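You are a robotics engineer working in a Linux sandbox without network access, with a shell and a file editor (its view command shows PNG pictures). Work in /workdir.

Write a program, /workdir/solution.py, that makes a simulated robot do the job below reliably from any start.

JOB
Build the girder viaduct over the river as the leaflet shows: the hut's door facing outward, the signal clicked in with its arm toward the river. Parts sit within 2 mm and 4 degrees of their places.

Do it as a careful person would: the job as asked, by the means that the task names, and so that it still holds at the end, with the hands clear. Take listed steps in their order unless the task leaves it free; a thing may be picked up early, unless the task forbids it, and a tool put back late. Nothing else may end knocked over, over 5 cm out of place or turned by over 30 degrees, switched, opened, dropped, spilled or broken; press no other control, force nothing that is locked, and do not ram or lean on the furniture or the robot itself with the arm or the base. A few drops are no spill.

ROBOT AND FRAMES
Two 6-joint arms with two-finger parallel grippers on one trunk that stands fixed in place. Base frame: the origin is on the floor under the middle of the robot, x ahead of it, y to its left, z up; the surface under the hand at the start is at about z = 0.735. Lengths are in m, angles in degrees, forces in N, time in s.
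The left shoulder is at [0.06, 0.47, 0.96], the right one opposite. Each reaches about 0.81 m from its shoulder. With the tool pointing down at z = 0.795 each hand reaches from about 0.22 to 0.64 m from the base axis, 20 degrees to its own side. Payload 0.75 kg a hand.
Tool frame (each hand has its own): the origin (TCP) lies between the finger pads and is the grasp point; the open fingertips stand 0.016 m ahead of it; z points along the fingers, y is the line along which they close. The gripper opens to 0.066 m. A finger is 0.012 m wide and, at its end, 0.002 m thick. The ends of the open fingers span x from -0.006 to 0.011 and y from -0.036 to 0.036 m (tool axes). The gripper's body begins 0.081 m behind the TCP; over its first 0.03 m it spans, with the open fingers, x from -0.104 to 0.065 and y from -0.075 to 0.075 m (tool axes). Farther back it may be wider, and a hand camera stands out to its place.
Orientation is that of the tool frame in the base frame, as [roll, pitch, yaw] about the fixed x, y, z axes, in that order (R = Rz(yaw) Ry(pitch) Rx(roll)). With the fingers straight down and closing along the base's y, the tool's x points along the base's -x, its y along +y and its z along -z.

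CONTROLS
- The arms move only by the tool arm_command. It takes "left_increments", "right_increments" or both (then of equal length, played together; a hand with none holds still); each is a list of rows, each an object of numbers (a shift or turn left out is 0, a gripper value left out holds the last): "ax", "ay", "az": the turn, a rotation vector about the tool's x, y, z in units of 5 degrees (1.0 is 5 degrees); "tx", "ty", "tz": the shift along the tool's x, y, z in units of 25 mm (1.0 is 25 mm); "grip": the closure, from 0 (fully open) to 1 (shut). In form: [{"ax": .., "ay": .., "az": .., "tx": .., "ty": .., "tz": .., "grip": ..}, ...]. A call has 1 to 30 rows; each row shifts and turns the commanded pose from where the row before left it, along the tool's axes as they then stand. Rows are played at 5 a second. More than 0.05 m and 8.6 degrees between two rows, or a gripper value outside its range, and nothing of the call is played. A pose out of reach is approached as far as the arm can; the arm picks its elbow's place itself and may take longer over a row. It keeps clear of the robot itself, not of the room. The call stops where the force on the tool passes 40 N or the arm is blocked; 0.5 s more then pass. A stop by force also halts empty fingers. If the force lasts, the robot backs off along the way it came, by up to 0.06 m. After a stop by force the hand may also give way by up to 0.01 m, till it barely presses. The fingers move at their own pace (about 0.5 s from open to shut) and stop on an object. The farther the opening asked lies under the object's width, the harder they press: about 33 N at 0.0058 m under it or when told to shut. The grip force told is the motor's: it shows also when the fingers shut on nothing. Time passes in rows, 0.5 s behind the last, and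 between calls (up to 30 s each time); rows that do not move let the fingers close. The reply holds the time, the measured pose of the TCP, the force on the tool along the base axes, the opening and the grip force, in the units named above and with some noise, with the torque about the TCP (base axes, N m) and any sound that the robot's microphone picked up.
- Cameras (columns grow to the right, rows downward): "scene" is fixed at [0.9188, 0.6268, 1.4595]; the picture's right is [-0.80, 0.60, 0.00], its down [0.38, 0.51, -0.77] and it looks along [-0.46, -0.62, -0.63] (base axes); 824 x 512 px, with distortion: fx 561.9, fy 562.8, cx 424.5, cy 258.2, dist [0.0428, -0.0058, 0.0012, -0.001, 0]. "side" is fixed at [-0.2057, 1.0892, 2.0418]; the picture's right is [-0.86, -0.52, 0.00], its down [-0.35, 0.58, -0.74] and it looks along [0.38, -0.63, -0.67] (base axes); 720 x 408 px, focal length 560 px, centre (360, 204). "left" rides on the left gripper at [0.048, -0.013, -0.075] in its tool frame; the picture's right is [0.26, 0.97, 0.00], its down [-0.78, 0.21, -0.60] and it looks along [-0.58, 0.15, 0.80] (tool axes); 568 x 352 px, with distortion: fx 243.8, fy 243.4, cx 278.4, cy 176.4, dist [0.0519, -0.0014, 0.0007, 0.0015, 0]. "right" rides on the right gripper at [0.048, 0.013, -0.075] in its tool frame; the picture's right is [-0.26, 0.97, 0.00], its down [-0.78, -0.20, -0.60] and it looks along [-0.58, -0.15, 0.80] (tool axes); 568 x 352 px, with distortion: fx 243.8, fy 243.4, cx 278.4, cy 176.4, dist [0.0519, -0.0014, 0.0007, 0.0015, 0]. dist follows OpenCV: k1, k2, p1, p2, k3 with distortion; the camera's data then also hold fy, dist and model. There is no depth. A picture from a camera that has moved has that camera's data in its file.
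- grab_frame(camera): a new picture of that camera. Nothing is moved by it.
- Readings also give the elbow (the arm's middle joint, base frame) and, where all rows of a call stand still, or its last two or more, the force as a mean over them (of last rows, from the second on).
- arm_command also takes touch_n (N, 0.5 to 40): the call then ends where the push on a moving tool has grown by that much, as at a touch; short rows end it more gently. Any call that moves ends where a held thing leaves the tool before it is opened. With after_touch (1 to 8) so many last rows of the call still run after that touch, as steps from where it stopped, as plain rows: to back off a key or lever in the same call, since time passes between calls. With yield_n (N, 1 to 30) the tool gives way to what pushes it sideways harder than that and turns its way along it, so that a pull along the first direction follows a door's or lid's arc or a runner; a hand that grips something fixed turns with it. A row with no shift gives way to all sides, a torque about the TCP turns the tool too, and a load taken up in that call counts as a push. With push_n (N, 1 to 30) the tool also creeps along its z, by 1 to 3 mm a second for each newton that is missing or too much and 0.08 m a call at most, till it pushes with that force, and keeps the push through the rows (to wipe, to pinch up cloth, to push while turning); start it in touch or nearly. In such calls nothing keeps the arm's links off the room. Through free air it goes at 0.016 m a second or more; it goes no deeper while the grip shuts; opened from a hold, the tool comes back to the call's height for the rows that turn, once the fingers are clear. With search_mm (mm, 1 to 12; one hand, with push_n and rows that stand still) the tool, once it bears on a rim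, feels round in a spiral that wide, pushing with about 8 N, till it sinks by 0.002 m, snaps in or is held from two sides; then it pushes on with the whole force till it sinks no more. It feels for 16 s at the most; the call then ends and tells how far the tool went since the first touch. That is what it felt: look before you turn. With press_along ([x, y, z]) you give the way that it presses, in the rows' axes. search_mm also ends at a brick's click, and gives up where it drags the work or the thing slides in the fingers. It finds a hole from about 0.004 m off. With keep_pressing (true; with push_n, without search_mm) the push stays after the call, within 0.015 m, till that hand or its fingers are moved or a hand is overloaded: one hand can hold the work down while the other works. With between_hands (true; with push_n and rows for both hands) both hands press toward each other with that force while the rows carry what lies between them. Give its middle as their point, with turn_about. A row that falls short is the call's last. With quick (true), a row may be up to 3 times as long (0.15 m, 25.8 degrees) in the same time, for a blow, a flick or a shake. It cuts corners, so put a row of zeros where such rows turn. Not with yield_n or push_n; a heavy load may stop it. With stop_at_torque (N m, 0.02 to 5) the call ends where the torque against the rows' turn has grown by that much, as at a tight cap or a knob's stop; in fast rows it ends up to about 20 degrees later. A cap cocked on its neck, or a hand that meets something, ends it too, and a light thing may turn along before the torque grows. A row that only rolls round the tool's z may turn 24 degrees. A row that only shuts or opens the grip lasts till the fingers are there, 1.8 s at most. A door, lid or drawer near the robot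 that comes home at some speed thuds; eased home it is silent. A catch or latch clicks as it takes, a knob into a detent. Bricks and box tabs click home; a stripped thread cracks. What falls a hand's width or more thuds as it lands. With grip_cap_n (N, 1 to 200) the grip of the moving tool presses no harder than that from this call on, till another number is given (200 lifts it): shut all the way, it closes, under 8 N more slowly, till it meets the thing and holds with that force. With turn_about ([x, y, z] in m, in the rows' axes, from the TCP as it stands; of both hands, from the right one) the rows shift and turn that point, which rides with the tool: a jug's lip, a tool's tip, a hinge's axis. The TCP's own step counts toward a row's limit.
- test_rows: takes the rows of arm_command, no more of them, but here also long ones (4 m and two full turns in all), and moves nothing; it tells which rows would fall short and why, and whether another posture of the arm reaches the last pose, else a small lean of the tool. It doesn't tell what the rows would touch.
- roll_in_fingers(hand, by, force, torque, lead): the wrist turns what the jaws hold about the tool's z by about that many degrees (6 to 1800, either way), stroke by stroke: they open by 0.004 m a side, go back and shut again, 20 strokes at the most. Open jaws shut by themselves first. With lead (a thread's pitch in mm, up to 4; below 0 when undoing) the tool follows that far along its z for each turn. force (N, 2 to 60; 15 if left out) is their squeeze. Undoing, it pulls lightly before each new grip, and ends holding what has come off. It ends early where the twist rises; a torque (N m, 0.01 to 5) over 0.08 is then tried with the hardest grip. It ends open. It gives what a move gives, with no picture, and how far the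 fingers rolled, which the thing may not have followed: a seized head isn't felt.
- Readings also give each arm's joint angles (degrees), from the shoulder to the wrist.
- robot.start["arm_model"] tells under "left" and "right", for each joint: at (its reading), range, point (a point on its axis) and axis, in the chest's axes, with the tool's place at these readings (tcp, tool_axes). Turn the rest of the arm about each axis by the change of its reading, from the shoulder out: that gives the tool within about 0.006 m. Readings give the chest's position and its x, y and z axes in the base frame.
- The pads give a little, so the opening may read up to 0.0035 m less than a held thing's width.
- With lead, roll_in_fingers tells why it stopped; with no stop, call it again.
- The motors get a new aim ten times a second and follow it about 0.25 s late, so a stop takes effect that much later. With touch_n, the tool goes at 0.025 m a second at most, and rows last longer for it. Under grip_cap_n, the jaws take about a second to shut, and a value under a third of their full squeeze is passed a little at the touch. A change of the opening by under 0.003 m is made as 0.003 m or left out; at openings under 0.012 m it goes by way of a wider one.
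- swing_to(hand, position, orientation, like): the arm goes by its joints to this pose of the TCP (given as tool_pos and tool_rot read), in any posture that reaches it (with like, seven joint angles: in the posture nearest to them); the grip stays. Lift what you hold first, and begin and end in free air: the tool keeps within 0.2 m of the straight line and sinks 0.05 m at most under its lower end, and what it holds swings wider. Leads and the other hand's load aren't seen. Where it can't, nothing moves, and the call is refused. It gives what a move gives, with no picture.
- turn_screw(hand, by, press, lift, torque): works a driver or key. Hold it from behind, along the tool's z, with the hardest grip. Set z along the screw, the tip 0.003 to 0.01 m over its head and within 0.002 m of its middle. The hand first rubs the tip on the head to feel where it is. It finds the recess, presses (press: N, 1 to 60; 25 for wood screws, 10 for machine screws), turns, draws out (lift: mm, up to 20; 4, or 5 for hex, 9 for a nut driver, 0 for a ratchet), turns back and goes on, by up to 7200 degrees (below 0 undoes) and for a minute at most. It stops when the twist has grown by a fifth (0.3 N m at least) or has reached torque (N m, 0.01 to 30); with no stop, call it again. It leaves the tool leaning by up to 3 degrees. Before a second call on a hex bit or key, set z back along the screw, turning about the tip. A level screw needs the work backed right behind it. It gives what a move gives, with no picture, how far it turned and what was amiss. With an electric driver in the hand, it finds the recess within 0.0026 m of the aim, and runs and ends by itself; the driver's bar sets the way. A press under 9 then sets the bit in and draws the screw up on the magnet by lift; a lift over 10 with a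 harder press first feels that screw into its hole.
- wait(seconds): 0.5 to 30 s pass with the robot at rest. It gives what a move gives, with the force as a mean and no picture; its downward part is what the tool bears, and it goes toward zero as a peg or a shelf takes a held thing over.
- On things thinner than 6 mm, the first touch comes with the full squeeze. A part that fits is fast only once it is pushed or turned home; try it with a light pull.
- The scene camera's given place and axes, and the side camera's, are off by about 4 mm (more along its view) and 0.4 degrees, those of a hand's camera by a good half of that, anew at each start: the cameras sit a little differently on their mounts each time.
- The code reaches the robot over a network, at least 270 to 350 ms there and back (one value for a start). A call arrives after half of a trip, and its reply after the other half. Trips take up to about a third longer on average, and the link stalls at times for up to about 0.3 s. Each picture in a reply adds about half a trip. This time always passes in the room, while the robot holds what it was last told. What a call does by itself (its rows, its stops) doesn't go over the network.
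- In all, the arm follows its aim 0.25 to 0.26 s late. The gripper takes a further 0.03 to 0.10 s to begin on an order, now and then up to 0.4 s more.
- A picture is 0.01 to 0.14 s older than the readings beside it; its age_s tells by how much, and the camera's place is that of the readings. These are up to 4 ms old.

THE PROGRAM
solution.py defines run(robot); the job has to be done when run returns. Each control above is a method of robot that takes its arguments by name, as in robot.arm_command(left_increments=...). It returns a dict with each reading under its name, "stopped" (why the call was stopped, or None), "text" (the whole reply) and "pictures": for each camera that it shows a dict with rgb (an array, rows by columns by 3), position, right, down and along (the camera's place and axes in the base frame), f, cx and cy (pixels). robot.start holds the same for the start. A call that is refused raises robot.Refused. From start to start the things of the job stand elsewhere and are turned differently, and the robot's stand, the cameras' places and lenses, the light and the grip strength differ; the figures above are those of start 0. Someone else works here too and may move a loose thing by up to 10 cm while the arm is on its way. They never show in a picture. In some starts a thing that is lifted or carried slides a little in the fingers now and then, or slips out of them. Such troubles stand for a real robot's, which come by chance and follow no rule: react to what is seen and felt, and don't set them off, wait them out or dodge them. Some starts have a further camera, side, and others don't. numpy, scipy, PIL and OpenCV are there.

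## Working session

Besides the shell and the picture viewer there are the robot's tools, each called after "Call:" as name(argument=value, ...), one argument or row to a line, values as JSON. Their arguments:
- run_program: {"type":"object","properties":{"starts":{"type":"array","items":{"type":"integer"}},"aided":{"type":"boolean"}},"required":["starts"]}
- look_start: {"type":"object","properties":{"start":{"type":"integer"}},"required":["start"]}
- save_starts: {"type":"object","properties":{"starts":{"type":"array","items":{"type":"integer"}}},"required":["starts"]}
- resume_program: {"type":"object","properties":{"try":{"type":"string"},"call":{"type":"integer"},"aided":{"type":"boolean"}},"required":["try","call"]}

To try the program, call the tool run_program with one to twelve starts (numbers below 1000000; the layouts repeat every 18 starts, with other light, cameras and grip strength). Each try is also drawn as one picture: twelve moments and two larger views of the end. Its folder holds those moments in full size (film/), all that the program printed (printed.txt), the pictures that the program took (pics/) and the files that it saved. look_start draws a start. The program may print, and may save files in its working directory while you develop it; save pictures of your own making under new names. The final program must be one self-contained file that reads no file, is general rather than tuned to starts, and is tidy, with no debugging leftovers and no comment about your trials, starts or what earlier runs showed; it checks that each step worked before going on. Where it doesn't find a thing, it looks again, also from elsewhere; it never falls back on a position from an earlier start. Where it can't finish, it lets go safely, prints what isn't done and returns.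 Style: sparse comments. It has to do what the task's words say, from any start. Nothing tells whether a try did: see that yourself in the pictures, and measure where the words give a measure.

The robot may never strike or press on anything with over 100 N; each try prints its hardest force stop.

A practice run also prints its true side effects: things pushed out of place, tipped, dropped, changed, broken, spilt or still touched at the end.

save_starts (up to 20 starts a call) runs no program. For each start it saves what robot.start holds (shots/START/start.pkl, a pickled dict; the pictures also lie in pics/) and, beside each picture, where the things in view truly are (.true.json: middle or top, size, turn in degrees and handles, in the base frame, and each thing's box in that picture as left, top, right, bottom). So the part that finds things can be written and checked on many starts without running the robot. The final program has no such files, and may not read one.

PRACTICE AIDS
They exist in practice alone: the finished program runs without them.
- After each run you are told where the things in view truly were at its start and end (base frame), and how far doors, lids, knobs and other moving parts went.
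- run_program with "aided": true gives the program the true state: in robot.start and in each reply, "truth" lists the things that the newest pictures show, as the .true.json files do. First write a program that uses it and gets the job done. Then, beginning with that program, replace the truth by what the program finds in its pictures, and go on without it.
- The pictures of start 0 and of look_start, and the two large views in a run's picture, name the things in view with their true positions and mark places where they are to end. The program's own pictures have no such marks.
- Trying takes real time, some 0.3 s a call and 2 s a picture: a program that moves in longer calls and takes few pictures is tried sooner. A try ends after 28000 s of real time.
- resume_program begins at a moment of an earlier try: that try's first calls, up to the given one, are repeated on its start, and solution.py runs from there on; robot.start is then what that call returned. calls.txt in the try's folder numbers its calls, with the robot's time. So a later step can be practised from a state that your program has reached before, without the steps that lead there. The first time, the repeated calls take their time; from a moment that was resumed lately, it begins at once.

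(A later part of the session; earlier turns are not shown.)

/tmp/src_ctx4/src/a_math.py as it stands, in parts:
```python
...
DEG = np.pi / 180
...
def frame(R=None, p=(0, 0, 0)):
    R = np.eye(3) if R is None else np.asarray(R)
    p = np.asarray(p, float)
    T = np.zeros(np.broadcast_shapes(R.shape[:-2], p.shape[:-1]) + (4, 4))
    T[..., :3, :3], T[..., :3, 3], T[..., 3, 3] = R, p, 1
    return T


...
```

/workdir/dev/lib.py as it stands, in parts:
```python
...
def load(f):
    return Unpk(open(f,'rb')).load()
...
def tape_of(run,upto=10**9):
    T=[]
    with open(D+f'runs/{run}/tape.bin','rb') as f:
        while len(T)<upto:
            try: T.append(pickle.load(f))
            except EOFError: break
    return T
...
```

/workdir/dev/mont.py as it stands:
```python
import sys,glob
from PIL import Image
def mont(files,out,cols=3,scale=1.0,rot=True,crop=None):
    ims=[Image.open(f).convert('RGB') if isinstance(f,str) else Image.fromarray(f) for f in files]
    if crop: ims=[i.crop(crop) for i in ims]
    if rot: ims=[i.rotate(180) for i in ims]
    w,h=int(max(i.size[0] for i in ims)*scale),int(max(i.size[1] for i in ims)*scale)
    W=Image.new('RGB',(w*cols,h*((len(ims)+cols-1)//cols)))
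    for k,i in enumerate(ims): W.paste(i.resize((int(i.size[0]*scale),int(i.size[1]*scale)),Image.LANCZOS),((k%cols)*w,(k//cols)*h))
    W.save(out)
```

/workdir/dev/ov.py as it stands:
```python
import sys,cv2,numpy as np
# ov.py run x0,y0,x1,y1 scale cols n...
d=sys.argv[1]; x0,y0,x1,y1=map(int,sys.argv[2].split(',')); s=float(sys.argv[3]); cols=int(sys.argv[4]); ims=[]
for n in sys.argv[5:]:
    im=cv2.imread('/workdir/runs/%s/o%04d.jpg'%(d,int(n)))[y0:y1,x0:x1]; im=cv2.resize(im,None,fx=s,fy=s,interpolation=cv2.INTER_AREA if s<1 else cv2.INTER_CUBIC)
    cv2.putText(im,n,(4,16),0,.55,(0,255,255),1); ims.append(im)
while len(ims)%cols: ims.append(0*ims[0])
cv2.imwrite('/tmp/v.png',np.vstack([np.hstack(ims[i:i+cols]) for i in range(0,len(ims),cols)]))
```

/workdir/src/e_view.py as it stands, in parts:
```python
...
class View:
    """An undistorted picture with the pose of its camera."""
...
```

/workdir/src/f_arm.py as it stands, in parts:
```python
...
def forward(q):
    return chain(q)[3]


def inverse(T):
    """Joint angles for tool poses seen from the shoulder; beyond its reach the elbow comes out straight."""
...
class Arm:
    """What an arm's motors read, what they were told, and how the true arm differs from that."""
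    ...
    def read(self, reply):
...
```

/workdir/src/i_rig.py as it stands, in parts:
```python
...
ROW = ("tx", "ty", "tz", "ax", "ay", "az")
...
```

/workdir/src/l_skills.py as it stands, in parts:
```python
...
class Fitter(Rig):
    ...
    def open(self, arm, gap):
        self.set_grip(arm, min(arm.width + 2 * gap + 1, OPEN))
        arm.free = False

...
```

View /tmp/v.png

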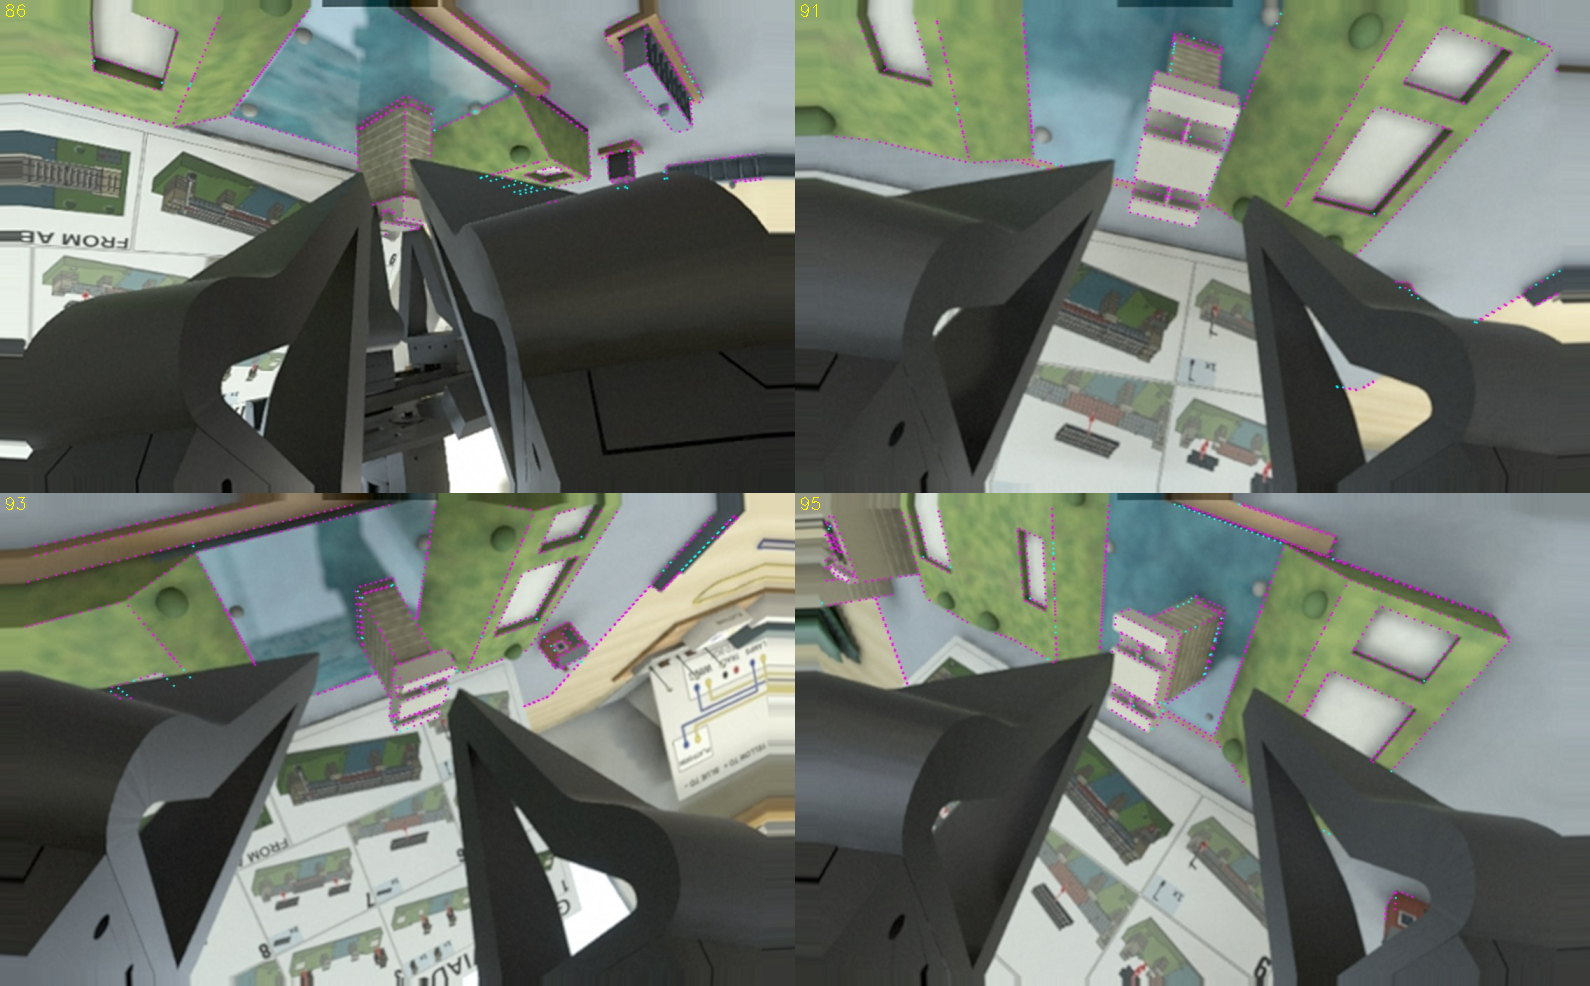

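```bash
cd /workdir; ls runs/022_start12 | grep -v '^o0' | head -30; cat runs/022_start12/printed.txt | head -30 | cut -c1-200; python - <<'P'
import pickle
for d in ['019_start3','019_start8','019_start4','020_start4','021_start8']:
    try:
        st,t=pickle.load(open('runs/%s/tape.pkl'%d,'rb'))[:2]
    except Exception as e: print(d,e); continue
    n=[i for i,x in enumerate(t) if x[2].get('truth')]
    print(d,len(t),len(n))
    if n: print([x for x in t[n[-1]][2]['truth'] if 'pier' in x['name']][:1])
P
```

```text
calls.txt
clutter.png
film
film.png
log.txt
o1000.jpg
o1002.jpg
o1009.jpg
o1015.jpg
o1017.jpg
o1019.jpg
o1021.jpg
o1026.jpg
o1028.jpg
o1030.jpg
o1038.jpg
o1041.jpg
o1044.jpg
o1054.jpg
o1058.jpg
o1063.jpg
o1065.jpg
o1068.jpg
o1071.jpg
o1073.jpg
o1078.jpg
o1085.jpg
o1087.jpg
o1089.jpg
o1099.jpg
Trying again: the tall pier does not sit right
Trying again: the tall pier under the long girder has been disturbed
Trying again: the tall pier under the long girder has been disturbed
Trying again: the tall pier under the long girder has been disturbed
Trying again: the long girder does not go in
Trying again: the tall pier under the long girder has been disturbed
Trying again: the tall pier under the long girder has been disturbed
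Traceback (most recent call last):
  File "solution.py", line 2438, in run
    try: inner(Proxy(robot))
         ~~~~~^^^^^^^^^^^^^^
  File "solution.py", line 2373, in run
    builder.build()
    ~~~~~~~~~~~~~^^
  File "solution.py", line 2349, in build
    self.advance(self.open_steps()[0])
    ~~~~~~~~~~~~^^^^^^^^^^^^^^^^^^^^^^
  File "solution.py", line 2314, in advance
    self.carry_on(plan, lambda last: self.seat(last, step))
    ~~~~~~~~~~~~~^^^^^^^^^^^^^^^^^^^^^^^^^^^^^^^^^^^^^^^^^^
  File "solution.py", line 2283, in carry_on
    finish(plan)
    ~~~~~~^^^^^^
  File "solution.py", line 2314, in <lambda>
    self.carry_on(plan, lambda last: self.seat(last, step))
                                     ~~~~~~~~~^^^^^^^^^^^^
  File "solution.py", line 2056, in seat
    self.watch(arm, 1, 3)
    ~~~~~~~~~~^^^^^^^^^^^
  File "solution.py", line 1888, in watch
019_start3 1065 0
019_start8 935 0
019_start4 348 0
020_start4 82 0
021_start8 677 0
```

```bash
cd /workdir; cat dev/lib.py | head -80; cat src/c_solids.py
```

```text
import sys,pickle,os,time,glob,json
D='/workdir/'
for f in sorted(glob.glob(D+'src/*.py')): exec(compile(open(f).read(),f,'exec'))
np.set_printoptions(suppress=True,precision=2,linewidth=190)
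sys.path.insert(0,D+'dev')
from mont import mont
def draw(v,E,box=None,s=1):
    x0,y0,x1,y1=box or (0,0,*v.size); im=cv2.resize(v.rgb[y0:y1,x0:x1],None,fx=s,fy=s,interpolation=cv2.INTER_CUBIC); im=(255*(im.clip(0,255)/255)**.75).astype(np.uint8)
    for e in E:
        w=e.match(np.zeros(len(e)),.8)[0] if hasattr(e,'credit') else np.ones(len(e))
        for q,c in zip(e.pixel,w): cv2.circle(im,tuple(((q-(x0,y0)+.5)*s*4-2).astype(int)),3 if s<1.6 else 5,(255,0,255) if c>.4 else (0,255,255),-1,cv2.LINE_AA,2)
    return im
def overlay(w,v,cam,box=None,s=1):
    return draw(v,[e.measure(2.5) for _,e,_ in w.sight(v,cam,w.bodies())],box,s)
def deg(d): return np.r_[d[:3],d[3:]/DEG]
NAMES={'long track deck':'long deck','short track deck':'short deck','brick hut':'hut','semaphore signal':'signal'}
def truth(s):
    th={}
    for f in glob.glob(D+f'shots/{s%18}/pics/000_*.true.json'):
        for t in json.load(open(f))['things']: th[(t['name'],tuple(t['centre']))]=t
    return [dict(t,kind=NAMES.get(t['name'],t['name']),p=np.array(t['centre'])*1000) for k,t in sorted(th.items())]
RIV={0:(605,-50),1:(505,0),7:(505,0),2:(555,50),17:(555,50),3:(505,50),4:(505,50),5:(505,50),13:(505,50),6:(505,100),8:(455,-50),9:(555,0),10:(555,0),11:(605,150),12:(555,100),14:(555,150),15:(505,-50),16:(505,-50)}
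LOG=print
def start_of(s): return pickle.load(open(D+f'shots/{s}/start.pkl','rb'))
def REC(*a): pass
def DUMP(*a): pass
class Unpk(pickle.Unpickler):
    def persistent_load(self,p):
        if p[0]=='none': return None
        if p[0]=='class': return globals()[p[1]]
        k=p[1]
        return MODELS[k] if isinstance(k,str) else {'F':FINGERS,'P':PALMS,'U':[UPPER_ARM],'L':[FOREARM]}[k[0]][k[1]]
def load(f):
    return Unpk(open(f,'rb')).load()
def thaw(views):
    for v in views: v.rgb=v.rgb.astype(np.float32); v.grain=np.median(np.linalg.norm((v.rgb[::4, 2::2] - v.rgb[::4, :-2:2]) @ CHANNELS.T, axis=2))
    return views
def survey_of(d):
    w,V=load(d+'/survey.pkl'); thaw(V)
    st,tape=pickle.load(open(d+'/tape.pkl','rb')); P=[r['pictures'][k['camera']] for n,k,r in tape if n=='grab_frame']
    for v,p in zip(V,P):
        old=v.pose
        if v.camera in HANDS:
            a=w.arms[v.camera]; q=inverse(shifted(given_pose(p)@inv(a.mount),-a.shoulder)); v.pose=a.pose(q)@a.camera.local
            v.arms=[(m,v.pose@inv(old)@T) for m,T in v.arms]
    return w,V
FITS=[]
def SHOW(*a): pass
def TRUE(*a): pass
def tape_of(run,upto=10**9):
    T=[]
    with open(D+f'runs/{run}/tape.bin','rb') as f:
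        while len(T)<upto:
            try: T.append(pickle.load(f))
            except EOFError: break
    return T
def views_at(w,T,calls):
    V=[]
    for i,(n,k,r,_) in enumerate(T[:max(calls)],1):
        w.read(r)
        if i in calls:
            v=View(r['pictures'][k['camera']]); v.camera=k['camera']; w.observe(v,v.camera); v.arms=w.moving(v.camera); V.append(v)
    return V


# ---------------------------------------------------------------- solid models

CORNERS = np.array(list(itertools.product((0, 1), repeat=3)))
FACES = np.array([(0, 1, 3, 2), (4, 6, 7, 5), (0, 4, 5, 1), (2, 3, 7, 6), (0, 2, 6, 4), (1, 5, 7, 3)])
EDGES = np.array([(a, a | bit) for bit in (4, 2, 1) for a in range(8) if not a & bit])


def box(x, y, z):
    """Corners of a box; a plain number stands for a width centred on 0."""
    spans = [sorted(s) if np.ndim(s) else (-s / 2, s / 2) for s in (x, y, z)]
    return np.array([[spans[k][c[k]] for k in range(3)] for c in CORNERS], float)


def loft(x0, y0, z0, x1, y1, z1):
    """A solid between two level rectangles."""
    v = box(x0, y0, (z0, z0))
    v[1::2] = box(x1, y1, (z1, z1))[1::2]
    return v


def about(centre, width):
    return centre - width / 2, centre + width / 2


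def planes_of(solids):
    quads = solids[:, FACES]
    n = unit(np.cross(quads[:, :, 2] - quads[:, :, 0], quads[:, :, 3] - quads[:, :, 1]))
    middle = quads.mean(2)
    n *= np.sign(((middle - solids.mean(1)[:, None]) * n).sum(-1))[..., None]
    return n, (n * middle).sum(-1)


class Model:
    """A union of six-faced convex solids, each given as (corners, material[, has edges worth tracking])."""

    def __init__(self, pieces, step=1.5):
        self.solids = np.array([p[0] for p in pieces])
        self.material = np.array([MATERIALS.index(p[1]) for p in pieces])
        self.normals, self.offsets = planes_of(self.solids)
        self.low, self.high = self.solids.min((0, 1)), self.solids.max((0, 1))
        self.middle = (self.low + self.high) / 2
        self.radius = np.linalg.norm(self.high - self.middle)
        self.step = step
        self.sample_edges([len(p) < 3 or p[2] for p in pieces])
        self.sample_faces()

    def inside(self, points):
        """The material at each point, or -1."""
        out = np.full(len(points), -1)
        for n, d, m in zip(self.normals, self.offsets, self.material):
            out[(points @ n.T < d).all(1)] = m
        return out

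    def sample_edges(self, tracked):
        rows = []
        for s in np.nonzero(tracked)[0]:
            for a, b in EDGES:
                length = np.linalg.norm(self.solids[s, a] - self.solids[s, b])
                count = int(length / self.step) if length > 2.4 else 0
                rows += [(s, a, b, (k + 0.5) / count, k, min(k + 0.5, count - k - 0.5) * length / count)
                         for k in range(count)]
        rows = np.array(rows, float).reshape(-1, 6)
        s, a, b = rows[:, :3].astype(int).T
        A, B = self.solids[s, a], self.solids[s, b]
        points, along = A + (B - A) * rows[:, 3:4], unit(B - A)
        u = unit(np.cross(along, np.eye(3)[np.abs(along).argmin(1)]))
        turn = (np.arange(24) + 0.5) * np.pi / 12
        ring = u[:, None] * np.cos(turn)[:, None] + np.cross(along, u)[:, None] * np.sin(turn)[:, None]
        around = self.inside((points[:, None] + 0.1 * ring).reshape(-1, 3)).reshape(-1, 24)
        filled = (around >= 0).sum(1)
        mixed = np.where(around < 0, 99, around).min(1) != around.max(1)
        keep = (filled > 0) & (filled < 24) & (mixed | (np.abs(filled - 12) > 1))
        key = np.round(points / (0.6 * self.step)) @ (1, 1e3, 1e6) + np.abs(along).argmax(1) / 4
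        keep = np.nonzero(keep)[0]
        keep = np.sort(keep[np.unique(key[keep], return_index=True)[1]])
        self.source = rows[keep]
        self.points, self.along = points[keep], along[keep]
        self.rank, self.to_end = rows[keep, 4].astype(int), rows[keep, 5]
        self.line = np.unique(rows[keep, :3] @ (64, 8, 1), return_inverse=True)[1]

    def sample_faces(self):
        rng = np.random.default_rng(0)
        quads = self.solids[:, FACES].reshape(-1, 4, 3)
        area = np.linalg.norm(np.cross(quads[:, 2] - quads[:, 0], quads[:, 3] - quads[:, 1]), axis=1)
        face = rng.choice(len(quads), 2500, p=area / area.sum())
        q, (a, b) = quads[face], rng.random((2, 2500, 1))
        points = (q[:, 0] * (1 - a) + q[:, 1] * a) * (1 - b) + (q[:, 3] * (1 - a) + q[:, 2] * a) * b
        normal = self.normals.reshape(-1, 3)[face]
        outer = np.nonzero(self.inside(points + 0.1 * normal) < 0)[0][:900]
        self.skin, self.skin_normal = points[outer], normal[outer]
        self.skin_material = self.material[face[outer] // 6]


class Stage:
    """Posed models as one camera sees them, perhaps added to another stage; casts rays through pixels."""

    def __init__(self, view, posed, backdrop=None):
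        self.view = view
        world = inv(view.pose)
        rows = []
        for model, T in posed:
            T = world @ T
            normals = model.normals @ T[:3, :3].T
            rows.append((apply(T, model.solids), normals, model.offsets + normals @ T[:3, 3], model.material))
        solids, normals, offsets, material = map(np.concatenate, zip(*rows))
        z = solids[..., 2:]
        near = z.min((1, 2)) < 1
        xy = solids[..., :2] / np.maximum(z, 1e-3)
        low, high = xy.min(1), xy.max(1)
        low[near], high[near] = -9, 9
        keep = (z.max((1, 2)) > 1) & (low < 1.5).all(1) & (high > -1.5).all(1)
        self.tables = [np.float32(table[keep]) for table in (low, high, normals, offsets, material)]
        if backdrop:
            self.tables = [np.concatenate(pair) for pair in zip(self.tables, backdrop.tables)]
        self.low, self.high, self.normals, self.offsets, material = self.tables
        self.material = np.r_[material, -1].astype(int)

    def cast(self, pixels):
        """For each pixel the depth, the solid and the face that it shows (solid -1: none)."""
        rays = self.view.rays(pixels).astype(np.float32)
        x, y = rays[:, :1], rays[:, 1:2]
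        some = np.nonzero(((self.high >= rays[:, :2].min(0, initial=9)) & (self.low <= rays[:, :2].max(0, initial=-9))).all(1))[0]
        low, high = self.low[some].T, self.high[some].T
        i, s = np.nonzero((x >= low[0]) & (x <= high[0]) & (y >= low[1]) & (y <= high[1]))
        s = some[s]
        slope = np.einsum("nfk,nk->nf", self.normals[s], rays[i]) + np.float32(1e-9)
        t = self.offsets[s] / slope
        entry = np.where(slope < 0, t, -1e9)
        face = entry.argmax(1)
        entry = entry[np.arange(len(s)), face]
        hit = np.nonzero((entry < np.where(slope > 0, t, 1e9).min(1)) & (entry > 1))[0]
        hit = hit[np.argsort(-entry[hit])]
        depth, solid, side = np.full(len(rays), 1e5), np.full(len(rays), -1), np.zeros(len(rays), int)
        depth[i[hit]], solid[i[hit]], side[i[hit]] = entry[hit], s[hit], face[hit]
        return depth, solid, side

    def tones(self, solid, side):
        """The expected tone of these faces, lit from above; zero where nothing is modelled."""
        tone = TONES[self.material[solid]].copy()
        if len(self.normals):
            tone[:, 0] += SIDE_SHADE * (1 - np.maximum(self.normals[solid, side] @ self.view.pose[2, :3], 0))
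        return tone * (solid >= 0)[:, None]
```

```bash
cd /workdir; cat > /tmp/z.py <<'P'
exec(open('/workdir/dev/lib.py').read())
T=tape_of('022_start12',96)
ims=[]
for n,box in ((91,(230,10,350,170)),(93,(230,40,350,200)),(95,(210,50,330,210))):
    r=T[n-1][2]; p=list(r['pictures'].values())[0]; v=View(p)
    x0,y0,x1,y1=box
    raw=cv2.resize((255*(v.rgb[y0:y1,x0:x1].clip(0,255)/255)**.6).astype(np.uint8),None,fx=4,fy=4,interpolation=cv2.INTER_CUBIC)
    o=cv2.imread('/workdir/runs/022_start12/o%04d.jpg'%n)[2*y0:2*y1,2*x0:2*x1]; o=cv2.resize(o,None,fx=2,fy=2,interpolation=cv2.INTER_CUBIC)
    ims.append(np.vstack([raw[...,::-1],o]))
cv2.imwrite('/tmp/v.png',np.hstack(ims))
P
python /tmp/z.py
```

```text
(no output)
```

View /tmp/v.png

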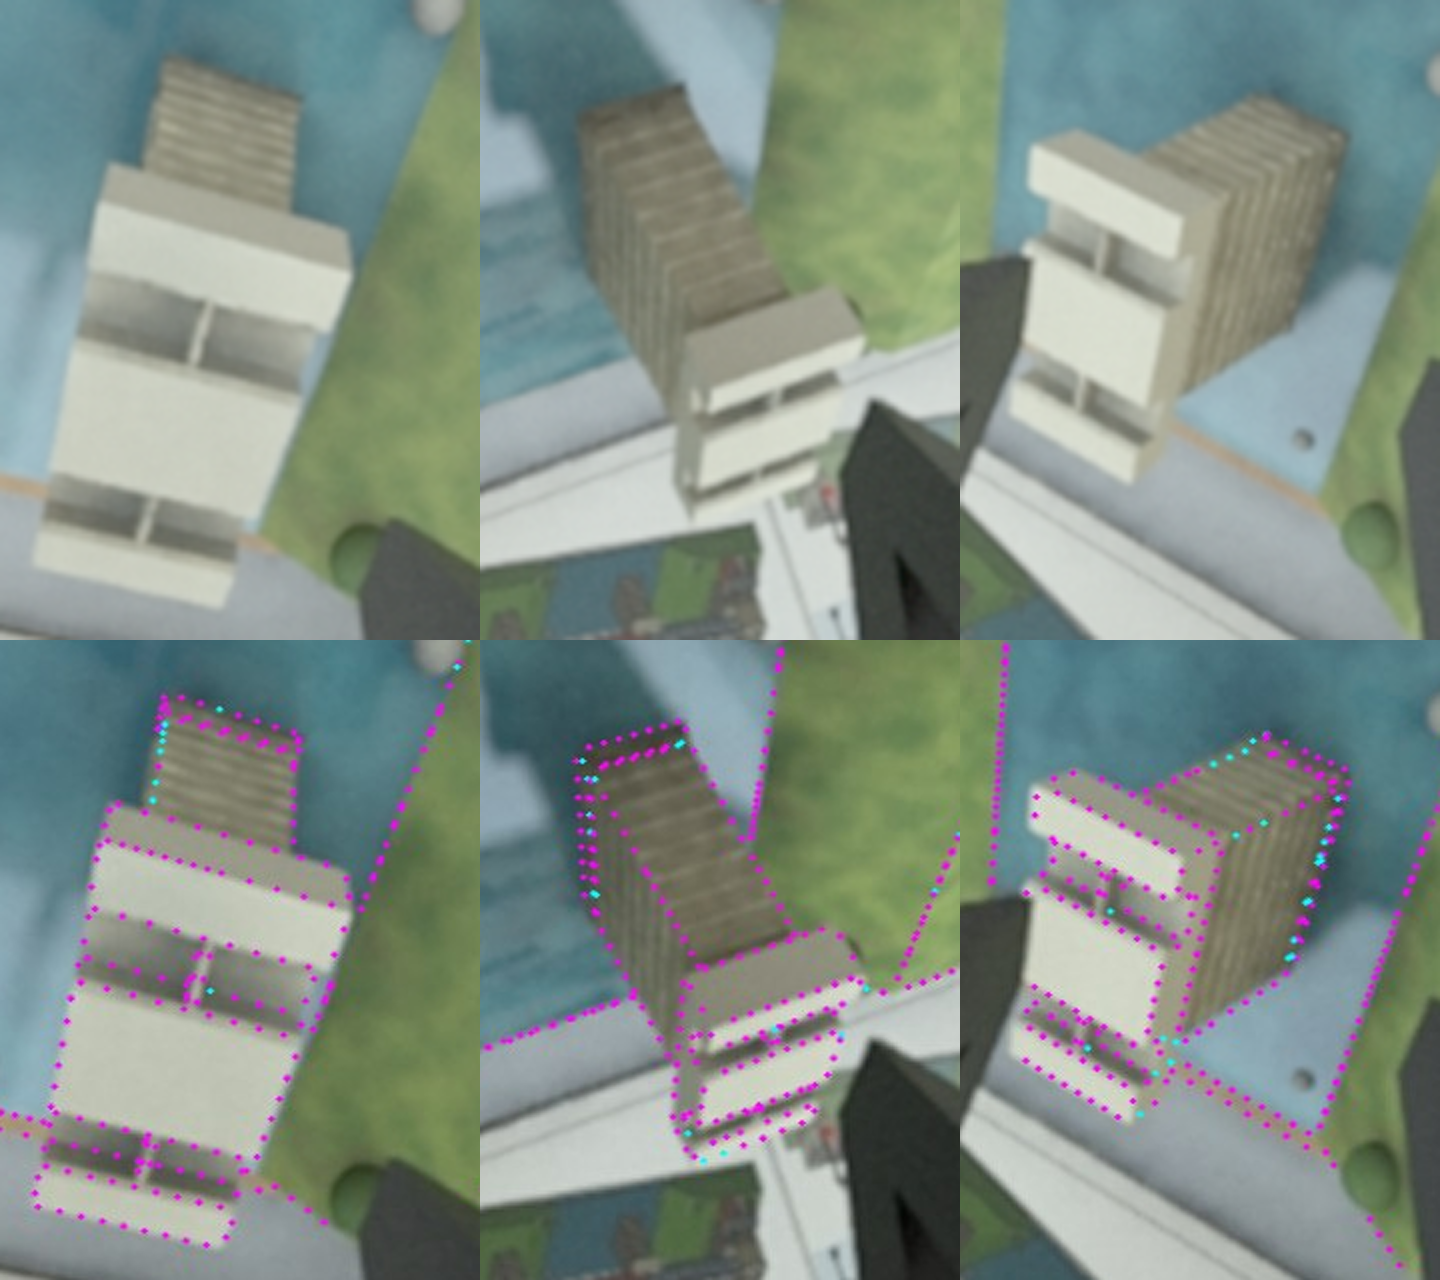

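```bash
cd /workdir; cat > dev/pk.py <<'P'
import sys,re
# pk.py run a b : one line per peck
d,a,b=sys.argv[1],int(sys.argv[2]),int(sys.argv[3]); line=''
for l in open('/workdir/runs/%s/log.txt'%d):
    p=l.split(None,3)
    if len(p)<4 or not p[0].isdigit() or not a<=int(p[0])<=b: continue
    t=p[3].strip(); w=t.split()
    if w[0]=='top':
        if 'P[' in line or 'L[' in line: print(line); line=''
        line+=' %s T[%s]'%(p[0],' '.join(w[4:7]))
    elif w[0]=='proud': line+=' P[%s| %s]'%(w[1],' '.join(w[2:]))
    elif w[0] in('8.5',): line+=' L[%s]'%' '.join(w[1:3])
    elif w[0]=='2.5': line+=' (%s)'%' '.join(w[1:4])
    elif w[0]=='look' or w[0][0].isdigit(): pass
    else:
        if line: print(line); line=''
        print(p[0],t[:150])
print(line)
P
python dev/pk.py 022_start11 520 800 | cut -c1-220
```

```text
522 misfit -0.6 0.5 0.3 1.7 0.0 -0.1
522 dumped s9
522 PLAN [9] short girder  l w8 c[0, 0, 11] > lean 8 tilt 31 lee 6 gap 7 cost 17.0
525 rethought abutment 0.26 0.58 -0.1 -7.3 0.3 -8.8 0.6 4.6
530 shut 6.8 8 [-0.6  1.  -1.5]
532 PLAN [9] short girder  l w7 c[0, 0, 11] > lean 8 tilt 30 lee 7 gap 7 cost 5.1
535 TROUBLE the abutment under the short girder has been disturbed
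535 PLAN [9] short girder  l w7 c[1, 0, 11] > lean 8 tilt 32 lee 9 gap 7 cost 11.7
537 rethought tall pier 0.33 0.58 -0.7 -1.2 -0.3 0.0 -1.1 -1.7
538 TROUBLE the abutment under the short girder has been disturbed
538 PLAN [9] short girder  l w7 c[1, 0, 11] > lean 8 tilt 32 lee 9 gap 7 cost 18.7
541 TROUBLE the abutment under the short girder has been disturbed
541 PLAN [9] short girder aside l w7 c[0, 0, 11] > r w8 c[-22, 0, 11] > lean 0 tilt 40 lee 16 gap 7 cost 13.6
553 shut 7.2 8.0 [-0.1 -0.3 -0.3]
559 PLAN [9] short girder aside r w7 c[-21, 1, 9] > lean 0 tilt 39 lee 9 gap 7 cost 1.9
568 rethought abutment 0.23 0.75 0.0 7.4 -0.2 1.0 0.9 -1.3
568 suspect tall pier 0 0
573 PLAN [9] short girder  r w8 c[-22, 0, 11] > l w8 c[11, 0, 11] > lean 8 tilt 31 lee 9 gap 7 cost 18.4
583 shut 6.8 8 [-0.5 -0.5  0.4]
585 PLAN [9] short girder  r w7 c[-22, 0, 12] > l w8 c[11, 0, 11] > lean 8 tilt 31 lee 9 gap 7 cost 16.3
597 shut 6.8 8.0 [ 0.1  0.6 -0.6]
602 PLAN [9] short girder  l w7 c[10, 0, 13] > lean 12 tilt 27 lee 10 gap 7 cost 19.4
606 rethought short girder 0.27 0.75 2.7 1.4 4.4 0.8 3.5 5.1
 607 T[-0.0 -0.0 0.1]
612 rethought short girder 0.26 0.78 -3.9 0.4 -1.4 2.7 -3.5 -3.8
 615 T[-0.0 0.3 0.0]
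620 rethought tall pier 0.31 0.57 -1.6 -1.2 -0.8 3.4 2.1 -2.1
 622 T[0.0 0.2 0.0]
633 rethought short girder 0.57 0.74 -2.7 -2.1 1.2 4.4 -4.8 2.9
 633 T[5.1 -4.9 0.4] 634 T[0.3 0.4 0.1] 640 T[0.6 0.3 0.0] 645 T[-0.3 -0.7 0.1] 651 T[-0.2 0.5 -0.0] L[-0.2 -0.2]
 662 T[0.0 -0.0 0.0] 671 T[0.3 0.6 0.0] 680 T[-0.5 0.3 -0.1] 689 T[0.0 0.7 -0.0] 694 T[-0.1 0.4 0.1] 700 T[0.2 0.1 0.1] 709 T[-0.2 -0.3 -0.2] L[-0.6 0.3] (0.4 -0.1 8.5)
 721 T[0.5 0.7 0.1] 730 T[0.3 -0.0 0.0] L[-0.3 0.7] (-0.2 0.1 7.0)
 742 T[-0.3 0.3 0.1] 746 T[0.5 0.6 0.1] 752 T[0.2 0.2 -0.1] L[-0.1 -0.3]
 763 T[0.1 0.4 0.0] 767 T[0.1 0.2 -0.3] 772 T[0.2 0.2 0.1]
774 TROUBLE the short girder does not go in
774 PLAN [9] short girder  l w7 c[10, 1, 15] > lean 12 tilt 31 lee 9 gap 7 cost 13.3
 779 T[-0.8 -1.1 0.2] 780 T[0.1 0.3 0.0] L[1.5 0.1] (2.0 0.8 2.1) P[4.25| 1.9 0.0 2.8 -1.8 0.3 -0.0] P[4.91| 1.7 0.1 3.3 -2.2 0.0 -0.3] P[5.16| 1.5 0.0 3.4 -2.2 -0.3 -0.3]
795 rethought long girder 0.3 0.72 -0.5 0.5 0.0 -0.1 -0.1 -0.7
 795 T[0.5 0.3 -0.1]
```

```bash
cd /workdir; awk '$1>=602 && $1<=662' runs/022_start11/log.txt | cut -c16-170 ; python dev/ov.py 022_start11 0,0,1136,704 0.7 2 606 612 620 633
```

```text
 look left 0.75 short girder 0.75 moved 0.6 -0.6 -0.0 0.9 5.3 -0.8 
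 PLAN [9] short girder  l w7 c[10, 0, 13] > lean 12 tilt 27 lee 10 gap 7 cost 19.4
    rethought short girder 0.27 0.75 2.7 1.4 4.4 0.8 3.5 5.1
 look left 0.68 short girder 0.77 moved 0.0 0.1 0.5 -0.7 0.3 -0.3 [('abutment', 0.35)]
    top 5.8 2.7 32.3 -0.0 -0.0 0.1
        34.5 4.2 1.9 34.9 -0.1 -0.1 0.0
        31.5 2.7 1.3 32.3 -0.0 -0.0 0.1
        28.5 2.4 1.5 29.4 -0.0 -0.0 0.1
        20.5 1.6 0.6 21.6 -0.1 -0.2 0.0
    rethought short girder 0.26 0.78 -3.9 0.4 -1.4 2.7 -3.5 -3.8
 look left 0.73 short girder 0.77 moved -0.1 0.1 0.1 -0.2 -0.2 -0.2 
        11.5 1.5 0.3 14.6 -0.1 -0.2 0.2
 look left 0.75 short girder 0.77 moved -0.1 0.1 0.1 -0.2 -0.0 -0.1 
    top 6.2 2.0 36.0 -0.0 0.3 0.0
        34.5 4.4 3.3 27.3 0.2 0.7 0.1
        31.5 1.4 0.8 27.2 0.3 1.1 0.1
        28.5 1.2 1.2 27.5 0.4 1.1 0.1
        20.5 2.6 -0.6 27.6 0.2 0.6 0.3
    rethought tall pier 0.31 0.57 -1.6 -1.2 -0.8 3.4 2.1 -2.1
 look left 0.74 short girder 0.75 moved 0.0 0.0 0.1 -0.0 0.0 -0.1 
 look left 0.76 short girder 0.77 moved -0.1 0.1 0.0 -0.2 -0.0 -0.1 
    top 6.1 2.1 36.4 0.0 0.2 0.0
        34.5 3.8 2.6 28.4 0.3 0.7 0.1
        31.5 2.2 1.8 27.5 0.4 0.8 0.0
        28.5 1.7 1.7 27.5 0.4 0.9 0.1
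        20.5 2.0 0.0 29.1 0.2 0.6 0.1
 look left 0.76 short girder 0.75 moved 0.1 0.1 0.0 -0.2 0.0 -0.0 
 look left 0.76 short girder 0.76 moved -0.0 0.0 0.0 -0.1 -0.3 -0.0 
    rethought short girder 0.57 0.74 -2.7 -2.1 1.2 4.4 -4.8 2.9
 look right 0.75 short girder 0.74 moved -3.0 -1.8 1.3 3.8 -5.2 2.7 
    top 8.9 3.6 38.3 5.1 -4.9 0.4
    top 4.5 1.9 36.1 0.3 0.4 0.1
        34.5 2.7 2.1 28.2 0.6 0.6 0.1
        31.5 2.2 1.8 30.7 0.5 0.7 0.1
        28.5 2.9 1.4 31.8 0.4 0.5 0.1
 look left 0.77 short girder 0.76 moved 1.6 0.5 -0.5 -0.1 0.4 -0.2 
 look right 0.74 short girder 0.68 moved -0.4 -0.1 0.3 0.2 -0.7 0.2 
    top 4.8 -0.1 33.8 0.6 0.3 0.0
        34.5 1.2 2.4 21.0 1.2 1.1 -0.0
        31.5 3.6 0.2 40.3 0.6 0.5 -0.1
 look left 0.77 short girder 0.75 moved 0.6 -0.0 -0.3 -0.1 1.0 -0.2 
 look right 0.74 short girder 0.73 moved -0.6 -0.2 0.5 0.6 -0.7 0.4 
    top 6.2 0.8 40.1 -0.3 -0.7 0.1
        34.5 2.4 2.6 24.6 0.2 0.1 0.0
        31.5 0.1 1.3 25.8 0.2 0.6 0.0
        28.5 3.9 -0.9 40.6 -0.3 -0.4 0.0
 look left 0.78 short girder 0.76 moved 0.3 0.0 -0.3 -0.2 0.4 -0.1 
 look right 0.74 short girder 0.69 moved 0.0 -0.0 -0.1 0.1 0.1 0.1 
    top 4.7 2.1 33.2 -0.2 0.5 -0.0
        34.5 3.1 0.8 34.7 -0.3 0.5 -0.1
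        31.5 3.3 0.9 33.7 -0.3 0.5 -0.1
        28.5 2.1 1.0 27.3 -0.3 0.6 -0.0
        20.5 0.8 0.7 21.6 -0.3 0.6 -0.1
 look left 0.76 short girder 0.77 moved 0.4 0.0 -0.1 -0.1 0.7 -0.1 
 look right 0.74 short girder 0.72 moved -0.4 -0.1 0.2 0.4 -0.8 0.3 
        11.5 -0.5 0.6 12.8 -0.3 0.2 -0.3
        8.5 -0.2 -0.2 12.0 -0.4 -0.0 -0.2
 look left 0.77 short girder 0.77 moved 0.5 0.0 -0.3 -0.2 1.0 -0.3 
 look right 0.74 short girder 0.74 moved -0.4 -0.1 0.2 0.4 -1.0 0.4 
    top 4.4 0.8 38.9 0.0 -0.0 0.0
```

View /tmp/v.png

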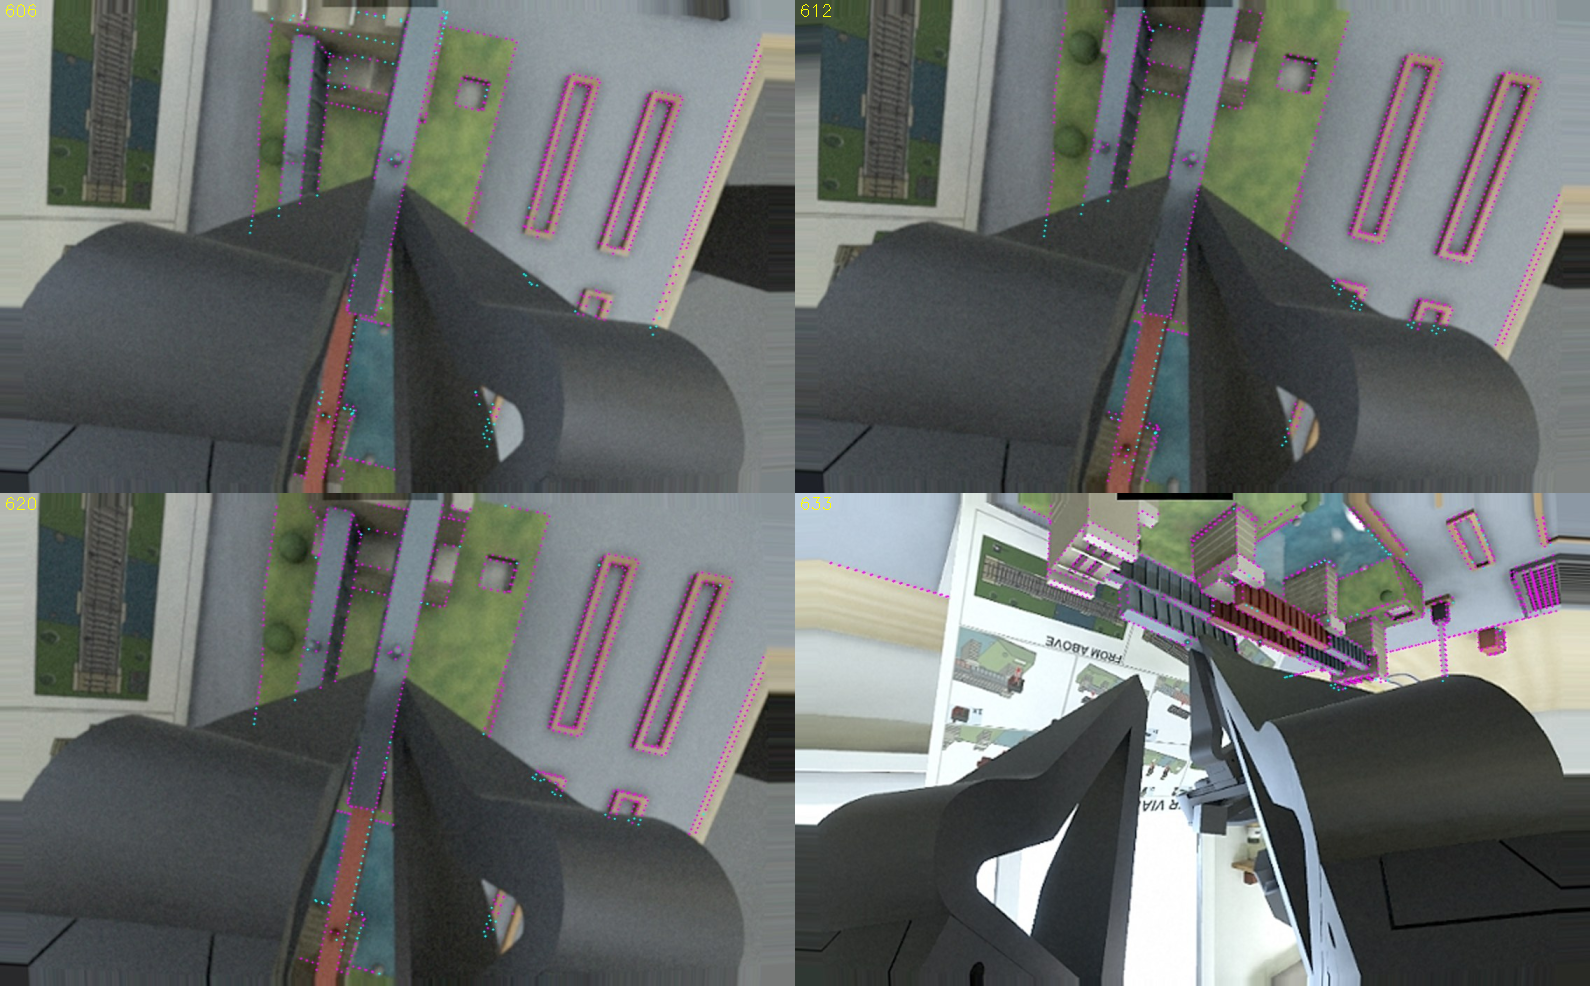

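```bash
cd /workdir; cat > dev/jt.py <<'P'
exec(open('/workdir/dev/lib.py').read())
# jt.py run hand a b : commanded vs measured joints
run,hand,a,b=sys.argv[1],sys.argv[2],int(sys.argv[3]),int(sys.argv[4])
st,T=pickle.load(open(D+f'runs/{run}/tape.pkl','rb'))[:2]
arm=Arm(hand,st); cmd=forward(arm.joints); prev=arm.joints; pc=arm.joints
for i,(n,k,r) in enumerate(T[:b],1):
    arm.read(r)
    if n=='arm_command' and hand+'_increments' in k:
        rows=k[hand+'_increments']
        for row in rows:
            d=np.array([row.get(x,0) for x in ROW]); cmd=cmd@frame(Rotation.from_rotvec(d[3:]*5*DEG).as_matrix(),d[:3]*25)
        if r['stopped'] or 'out of reach' in r['text']: cmd=forward(arm.joints)
        q=inverse(cmd)
        if i>=a: print(i,len(rows),'q',np.round(arm.joints/DEG).astype(int),'dcmd',(q-pc)/DEG,'dq',(arm.joints-prev)/DEG,'lag',(q-arm.joints)/DEG,'z %.1f'%forward(arm.joints)[2,3], r['stopped'] or '')
        pc=q; prev=arm.joints
P
python dev/jt.py 022_start11 left 607 662
```

```text
607 8 q [ -33   58   36  -17   62 -119] dcmd [ 0.18 -0.79  0.37  0.81 -2.    1.4 ] dq [ 0.61  0.69  0.9   0.65 -2.56  1.19] lag [ 0.06 -1.28 -0.76 -0.27  0.65  0.15] z -84.1 
608 1 q [ -33   57   37  -17   62 -119] dcmd [-0.22 -0.57  0.7   0.08 -0.19 -0.2 ] dq [-0.13 -0.61  0.75 -0.05 -0.28  0.01] lag [-0.03 -1.24 -0.82 -0.13  0.75 -0.06] z -81.6 
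609 2 q [ -33   57   38  -17   61 -119] dcmd [-0.12 -0.27  1.16 -0.09 -0.89  0.18] dq [-0.15 -0.18  0.78  0.06 -0.52 -0.07] lag [-0.   -1.33 -0.43 -0.27  0.37  0.18] z -84.1 
610 2 q [ -33   57   39  -17   60 -119] dcmd [-0.04  0.01  0.72 -0.1  -0.7   0.21] dq [ 0.   -0.04  0.66 -0.1  -0.59  0.21] lag [-0.04 -1.28 -0.37 -0.28  0.25  0.18] z -87.1 
611 3 q [ -33   57   40  -18   59 -118] dcmd [-0.14 -0.02  1.74 -0.24 -1.68  0.45] dq [-0.1  -0.02  1.59 -0.27 -1.72  0.52] lag [-0.08 -1.29 -0.21 -0.25  0.29  0.12] z -94.9 
613 3 q [ -33   57   42  -18   57 -118] dcmd [-0.14 -0.12  2.17 -0.33 -2.    0.59] dq [-0.06  0.03  1.34 -0.22 -1.55  0.4 ] lag [-0.15 -1.44  0.62 -0.35 -0.15  0.31] z -101.9 
614 12 q [ -33   58   36  -18   62 -119] dcmd [ 0.68  2.   -5.68  0.45  4.84 -0.88] dq [ 0.53  0.81 -5.71  0.26  5.17 -0.89] lag [-0.01 -0.25  0.65 -0.17 -0.48  0.32] z -80.5 
616 1 q [ -33   58   37  -18   61 -118] dcmd [-0.21 -0.68  1.62 -0.06 -0.96  0.1 ] dq [-0.05  0.01  1.5  -0.01 -1.05  0.16] lag [-0.16 -0.94  0.77 -0.22 -0.39  0.26] z -89.1 
617 2 q [ -33   58   37  -18   62 -119] dcmd [-0.25 -0.2  -0.42  0.21  0.51 -0.48] dq [-0.3   0.03 -0.08 -0.04  0.29 -0.35] lag [-0.11 -1.16  0.44  0.03 -0.17  0.12] z -89.2 
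618 1 q [ -33   57   37  -17   62 -119] dcmd [ 0.    0.19 -0.63  0.07  0.42 -0.15] dq [ 0.   -0.04 -0.04  0.1   0.18 -0.13] lag [-0.11 -0.92 -0.16  0.01  0.07  0.1 ] z -88.8 
619 3 q [ -33   58   37  -17   61 -119] dcmd [-0.06  0.25  0.85 -0.16 -1.07  0.32] dq [-0.17  0.1  -0.09  0.26 -0.6  -0.21] lag [-0.   -0.77  0.79 -0.41 -0.4   0.63] z -88.8 
621 10 q [ -33   57   37  -18   62 -118] dcmd [ 0.48  0.13 -0.84  0.03  0.62  0.36] dq [ 0.47 -0.67 -0.26 -0.28  0.48  0.85] lag [ 0.    0.03  0.21 -0.1  -0.26  0.14] z -79.7 
623 1 q [ -33   57   38  -17   61 -118] dcmd [-0.2  -0.47  1.28 -0.05 -0.83  0.07] dq [-0.16  0.2   0.96  0.19 -0.7  -0.1 ] lag [-0.03 -0.63  0.53 -0.34 -0.39  0.3 ] z -87.6 
624 2 q [ -33   57   38  -17   61 -118] dcmd [-0.16 -0.1  -0.4   0.16  0.43 -0.35] dq [-0.17 -0.15  0.42  0.07 -0.17 -0.09] lag [-0.03 -0.59 -0.29 -0.25  0.21  0.04] z -88.5 
625 1 q [ -33   57   38  -17   61 -119] dcmd [-0.05  0.19 -0.56  0.08  0.34 -0.18] dq [-0.02 -0.04  0.07 -0.    0.03 -0.1 ] lag [-0.05 -0.36 -0.92 -0.17  0.53 -0.04] z -88.5 
626 3 q [ -33   57   38  -17   61 -119] dcmd [-0.12  0.2   0.94 -0.14 -1.13  0.26] dq [-0.12 -0.07 -0.06  0.   -0.23 -0.1 ] lag [-0.06 -0.08  0.09 -0.3  -0.37  0.32] z -86.9 
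628 9 q [ -33   57   32  -16   67 -121] dcmd [ 0.19  0.19 -7.56  1.44  7.51 -2.63] dq [-0.02 -0.26 -6.49  1.19  6.53 -2.32] lag [ 0.16  0.36 -0.98 -0.05  0.61  0.01] z -50.6 
631 10 q [ -33   56   38  -17   60 -118] dcmd [ 0.22 -0.45  6.79 -1.59 -6.81  3.12] dq [ 0.41 -0.69  6.55 -1.33 -6.67  2.9 ] lag [-0.03  0.6  -0.74 -0.31  0.48  0.24] z -75.9 
634 10 q [ -31   58   36  -25   64 -116] dcmd [ 2.01  1.86 -2.46 -7.69  2.81  2.13] dq [ 2.    2.22 -2.76 -7.56  3.17  1.97] lag [-0.02  0.24 -0.43 -0.44  0.12  0.4 ] z -79.1 
635 1 q [ -31   58   37  -25   63 -116] dcmd [-0.08 -0.21  0.7  -0.07 -0.48  0.15] dq [-0.11  0.07  1.24 -0.01 -0.91  0.27] lag [ 0.02 -0.03 -0.97 -0.51  0.55  0.28] z -86.9 
636 1 q [ -31   58   37  -25   63 -116] dcmd [-0.06  0.18 -0.98  0.19  0.7  -0.44] dq [-0.01 -0.15 -0.16 -0.08  0.33 -0.1 ] lag [-0.04  0.29 -1.78 -0.24  0.92 -0.06] z -84.4 
637 1 q [ -31   58   36  -25   63 -116] dcmd [-0.05  0.28 -0.13 -0.01 -0.16  0.02] dq [ 0.    0.01 -0.17 -0.01 -0.03  0.01] lag [-0.09  0.56 -1.73 -0.24  0.79 -0.05] z -83.3 
638 10 q [ -31   59   34  -25   64 -116] dcmd [ 0.19 -0.26  0.42 -0.11 -0.07  0.27] dq [ 0.15  0.86 -2.17  0.1   1.16 -0.17] lag [-0.05 -0.56  0.86 -0.45 -0.43  0.4 ] z -80.5 
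641 1 q [ -31   59   37  -25   63 -116] dcmd [ 0.   -0.75  1.6  -0.18 -0.77  0.41] dq [-0.05  0.06  2.27 -0.14 -1.23  0.48] lag [ 0.   -1.37  0.19 -0.5   0.03  0.33] z -94.5 
642 4 q [ -31   59   34  -25   65 -117] dcmd [-0.01  0.71 -3.39  0.56  2.42 -1.28] dq [ 0.01 -0.26 -2.88  0.21  2.17 -0.94] lag [-0.02 -0.4  -0.31 -0.15  0.27 -0.02] z -75.4 
643 8 q [ -31   58   35  -25   63 -116] dcmd [ 0.19  0.08  1.92 -0.78 -1.75  1.22] dq [ 0.24 -0.75  1.78 -0.52 -1.64  1.  ] lag [-0.06  0.42 -0.17 -0.4   0.17  0.21] z -75.8 
646 2 q [ -31   58   38  -26   62 -115] dcmd [-0.13 -0.91  2.87 -0.39 -1.82  0.83] dq [-0.11  0.06  2.59 -0.29 -1.62  0.71] lag [-0.09 -0.55  0.11 -0.51 -0.02  0.33] z -91.2 
647 3 q [ -31   58   38  -26   62 -115] dcmd [-0.08  0.22 -1.76  0.38  1.34 -0.84] dq [-0.14  0.01 -0.3  -0.06  0.61 -0.45] lag [-0.03 -0.33 -1.36 -0.07  0.71 -0.07] z -90.0 
648 1 q [ -31   58   35  -25   64 -116] dcmd [ 0.    0.87 -2.22  0.29  1.22 -0.65] dq [-0.02 -0.09 -2.38  0.35  1.27 -0.69] lag [-0.01  0.62 -1.2  -0.13  0.66 -0.02] z -75.3 
649 8 q [ -31   59   34  -25   65 -116] dcmd [ 0.27 -0.49 -1.19 -0.    0.98 -0.08] dq [ 0.33  1.19 -1.09  0.21  0.86 -0.02] lag [-0.08 -1.06 -1.29 -0.34  0.78 -0.08] z -83.2 
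652 1 q [ -31   59   34  -25   65 -116] dcmd [-0.15 -0.04 -0.21  0.11  0.16 -0.26] dq [-0.18 -0.08 -0.14 -0.02  0.12 -0.15] lag [-0.04 -1.02 -1.36 -0.21  0.83 -0.19] z -81.5 
653 1 q [ -31   59   34  -25   65 -116] dcmd [-0.   -0.19  0.98 -0.16 -0.72  0.38] dq [ 0.02  0.09  0.02 -0.03 -0.09  0.07] lag [-0.06 -1.3  -0.4  -0.34  0.2   0.12] z -82.5 
654 2 q [ -31   59   36  -26   63 -116] dcmd [-0.03 -0.37  1.72 -0.27 -1.23  0.62] dq [-0.05 -0.31  1.83 -0.27 -1.39  0.49] lag [-0.04 -1.36 -0.51 -0.34  0.36  0.25] z -88.9 
655 2 q [ -31   59   37  -26   62 -115] dcmd [-0.08 -0.18  1.67 -0.3  -1.37  0.65] dq [-0.08 -0.16  1.44 -0.26 -1.18  0.54] lag [-0.04 -1.38 -0.28 -0.38  0.17  0.35] z -94.7 
658 3 q [ -31   59   39  -26   60 -114] dcmd [-0.1  -0.01  1.89 -0.42 -1.73  0.85] dq [-0.04 -0.16  1.99 -0.56 -1.71  1.09] lag [-0.1  -1.24 -0.38 -0.24  0.15  0.11] z -103.2 
659 2 q [ -31   59   40  -26   60 -114] dcmd [-0.02  0.27  0.29 -0.14 -0.51  0.28] dq [-0.06 -0.01  0.24 -0.05 -0.46  0.05] lag [-0.05 -0.95 -0.32 -0.34  0.1   0.34] z -104.1 
660 12 q [ -31   59   33  -25   66 -117] dcmd [ 0.25  0.76 -6.96  1.61  5.99 -3.02] dq [ 0.28  0.63 -6.45  1.48  5.82 -2.8 ] lag [-0.08 -0.82 -0.83 -0.21  0.27  0.12] z -77.8 
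```

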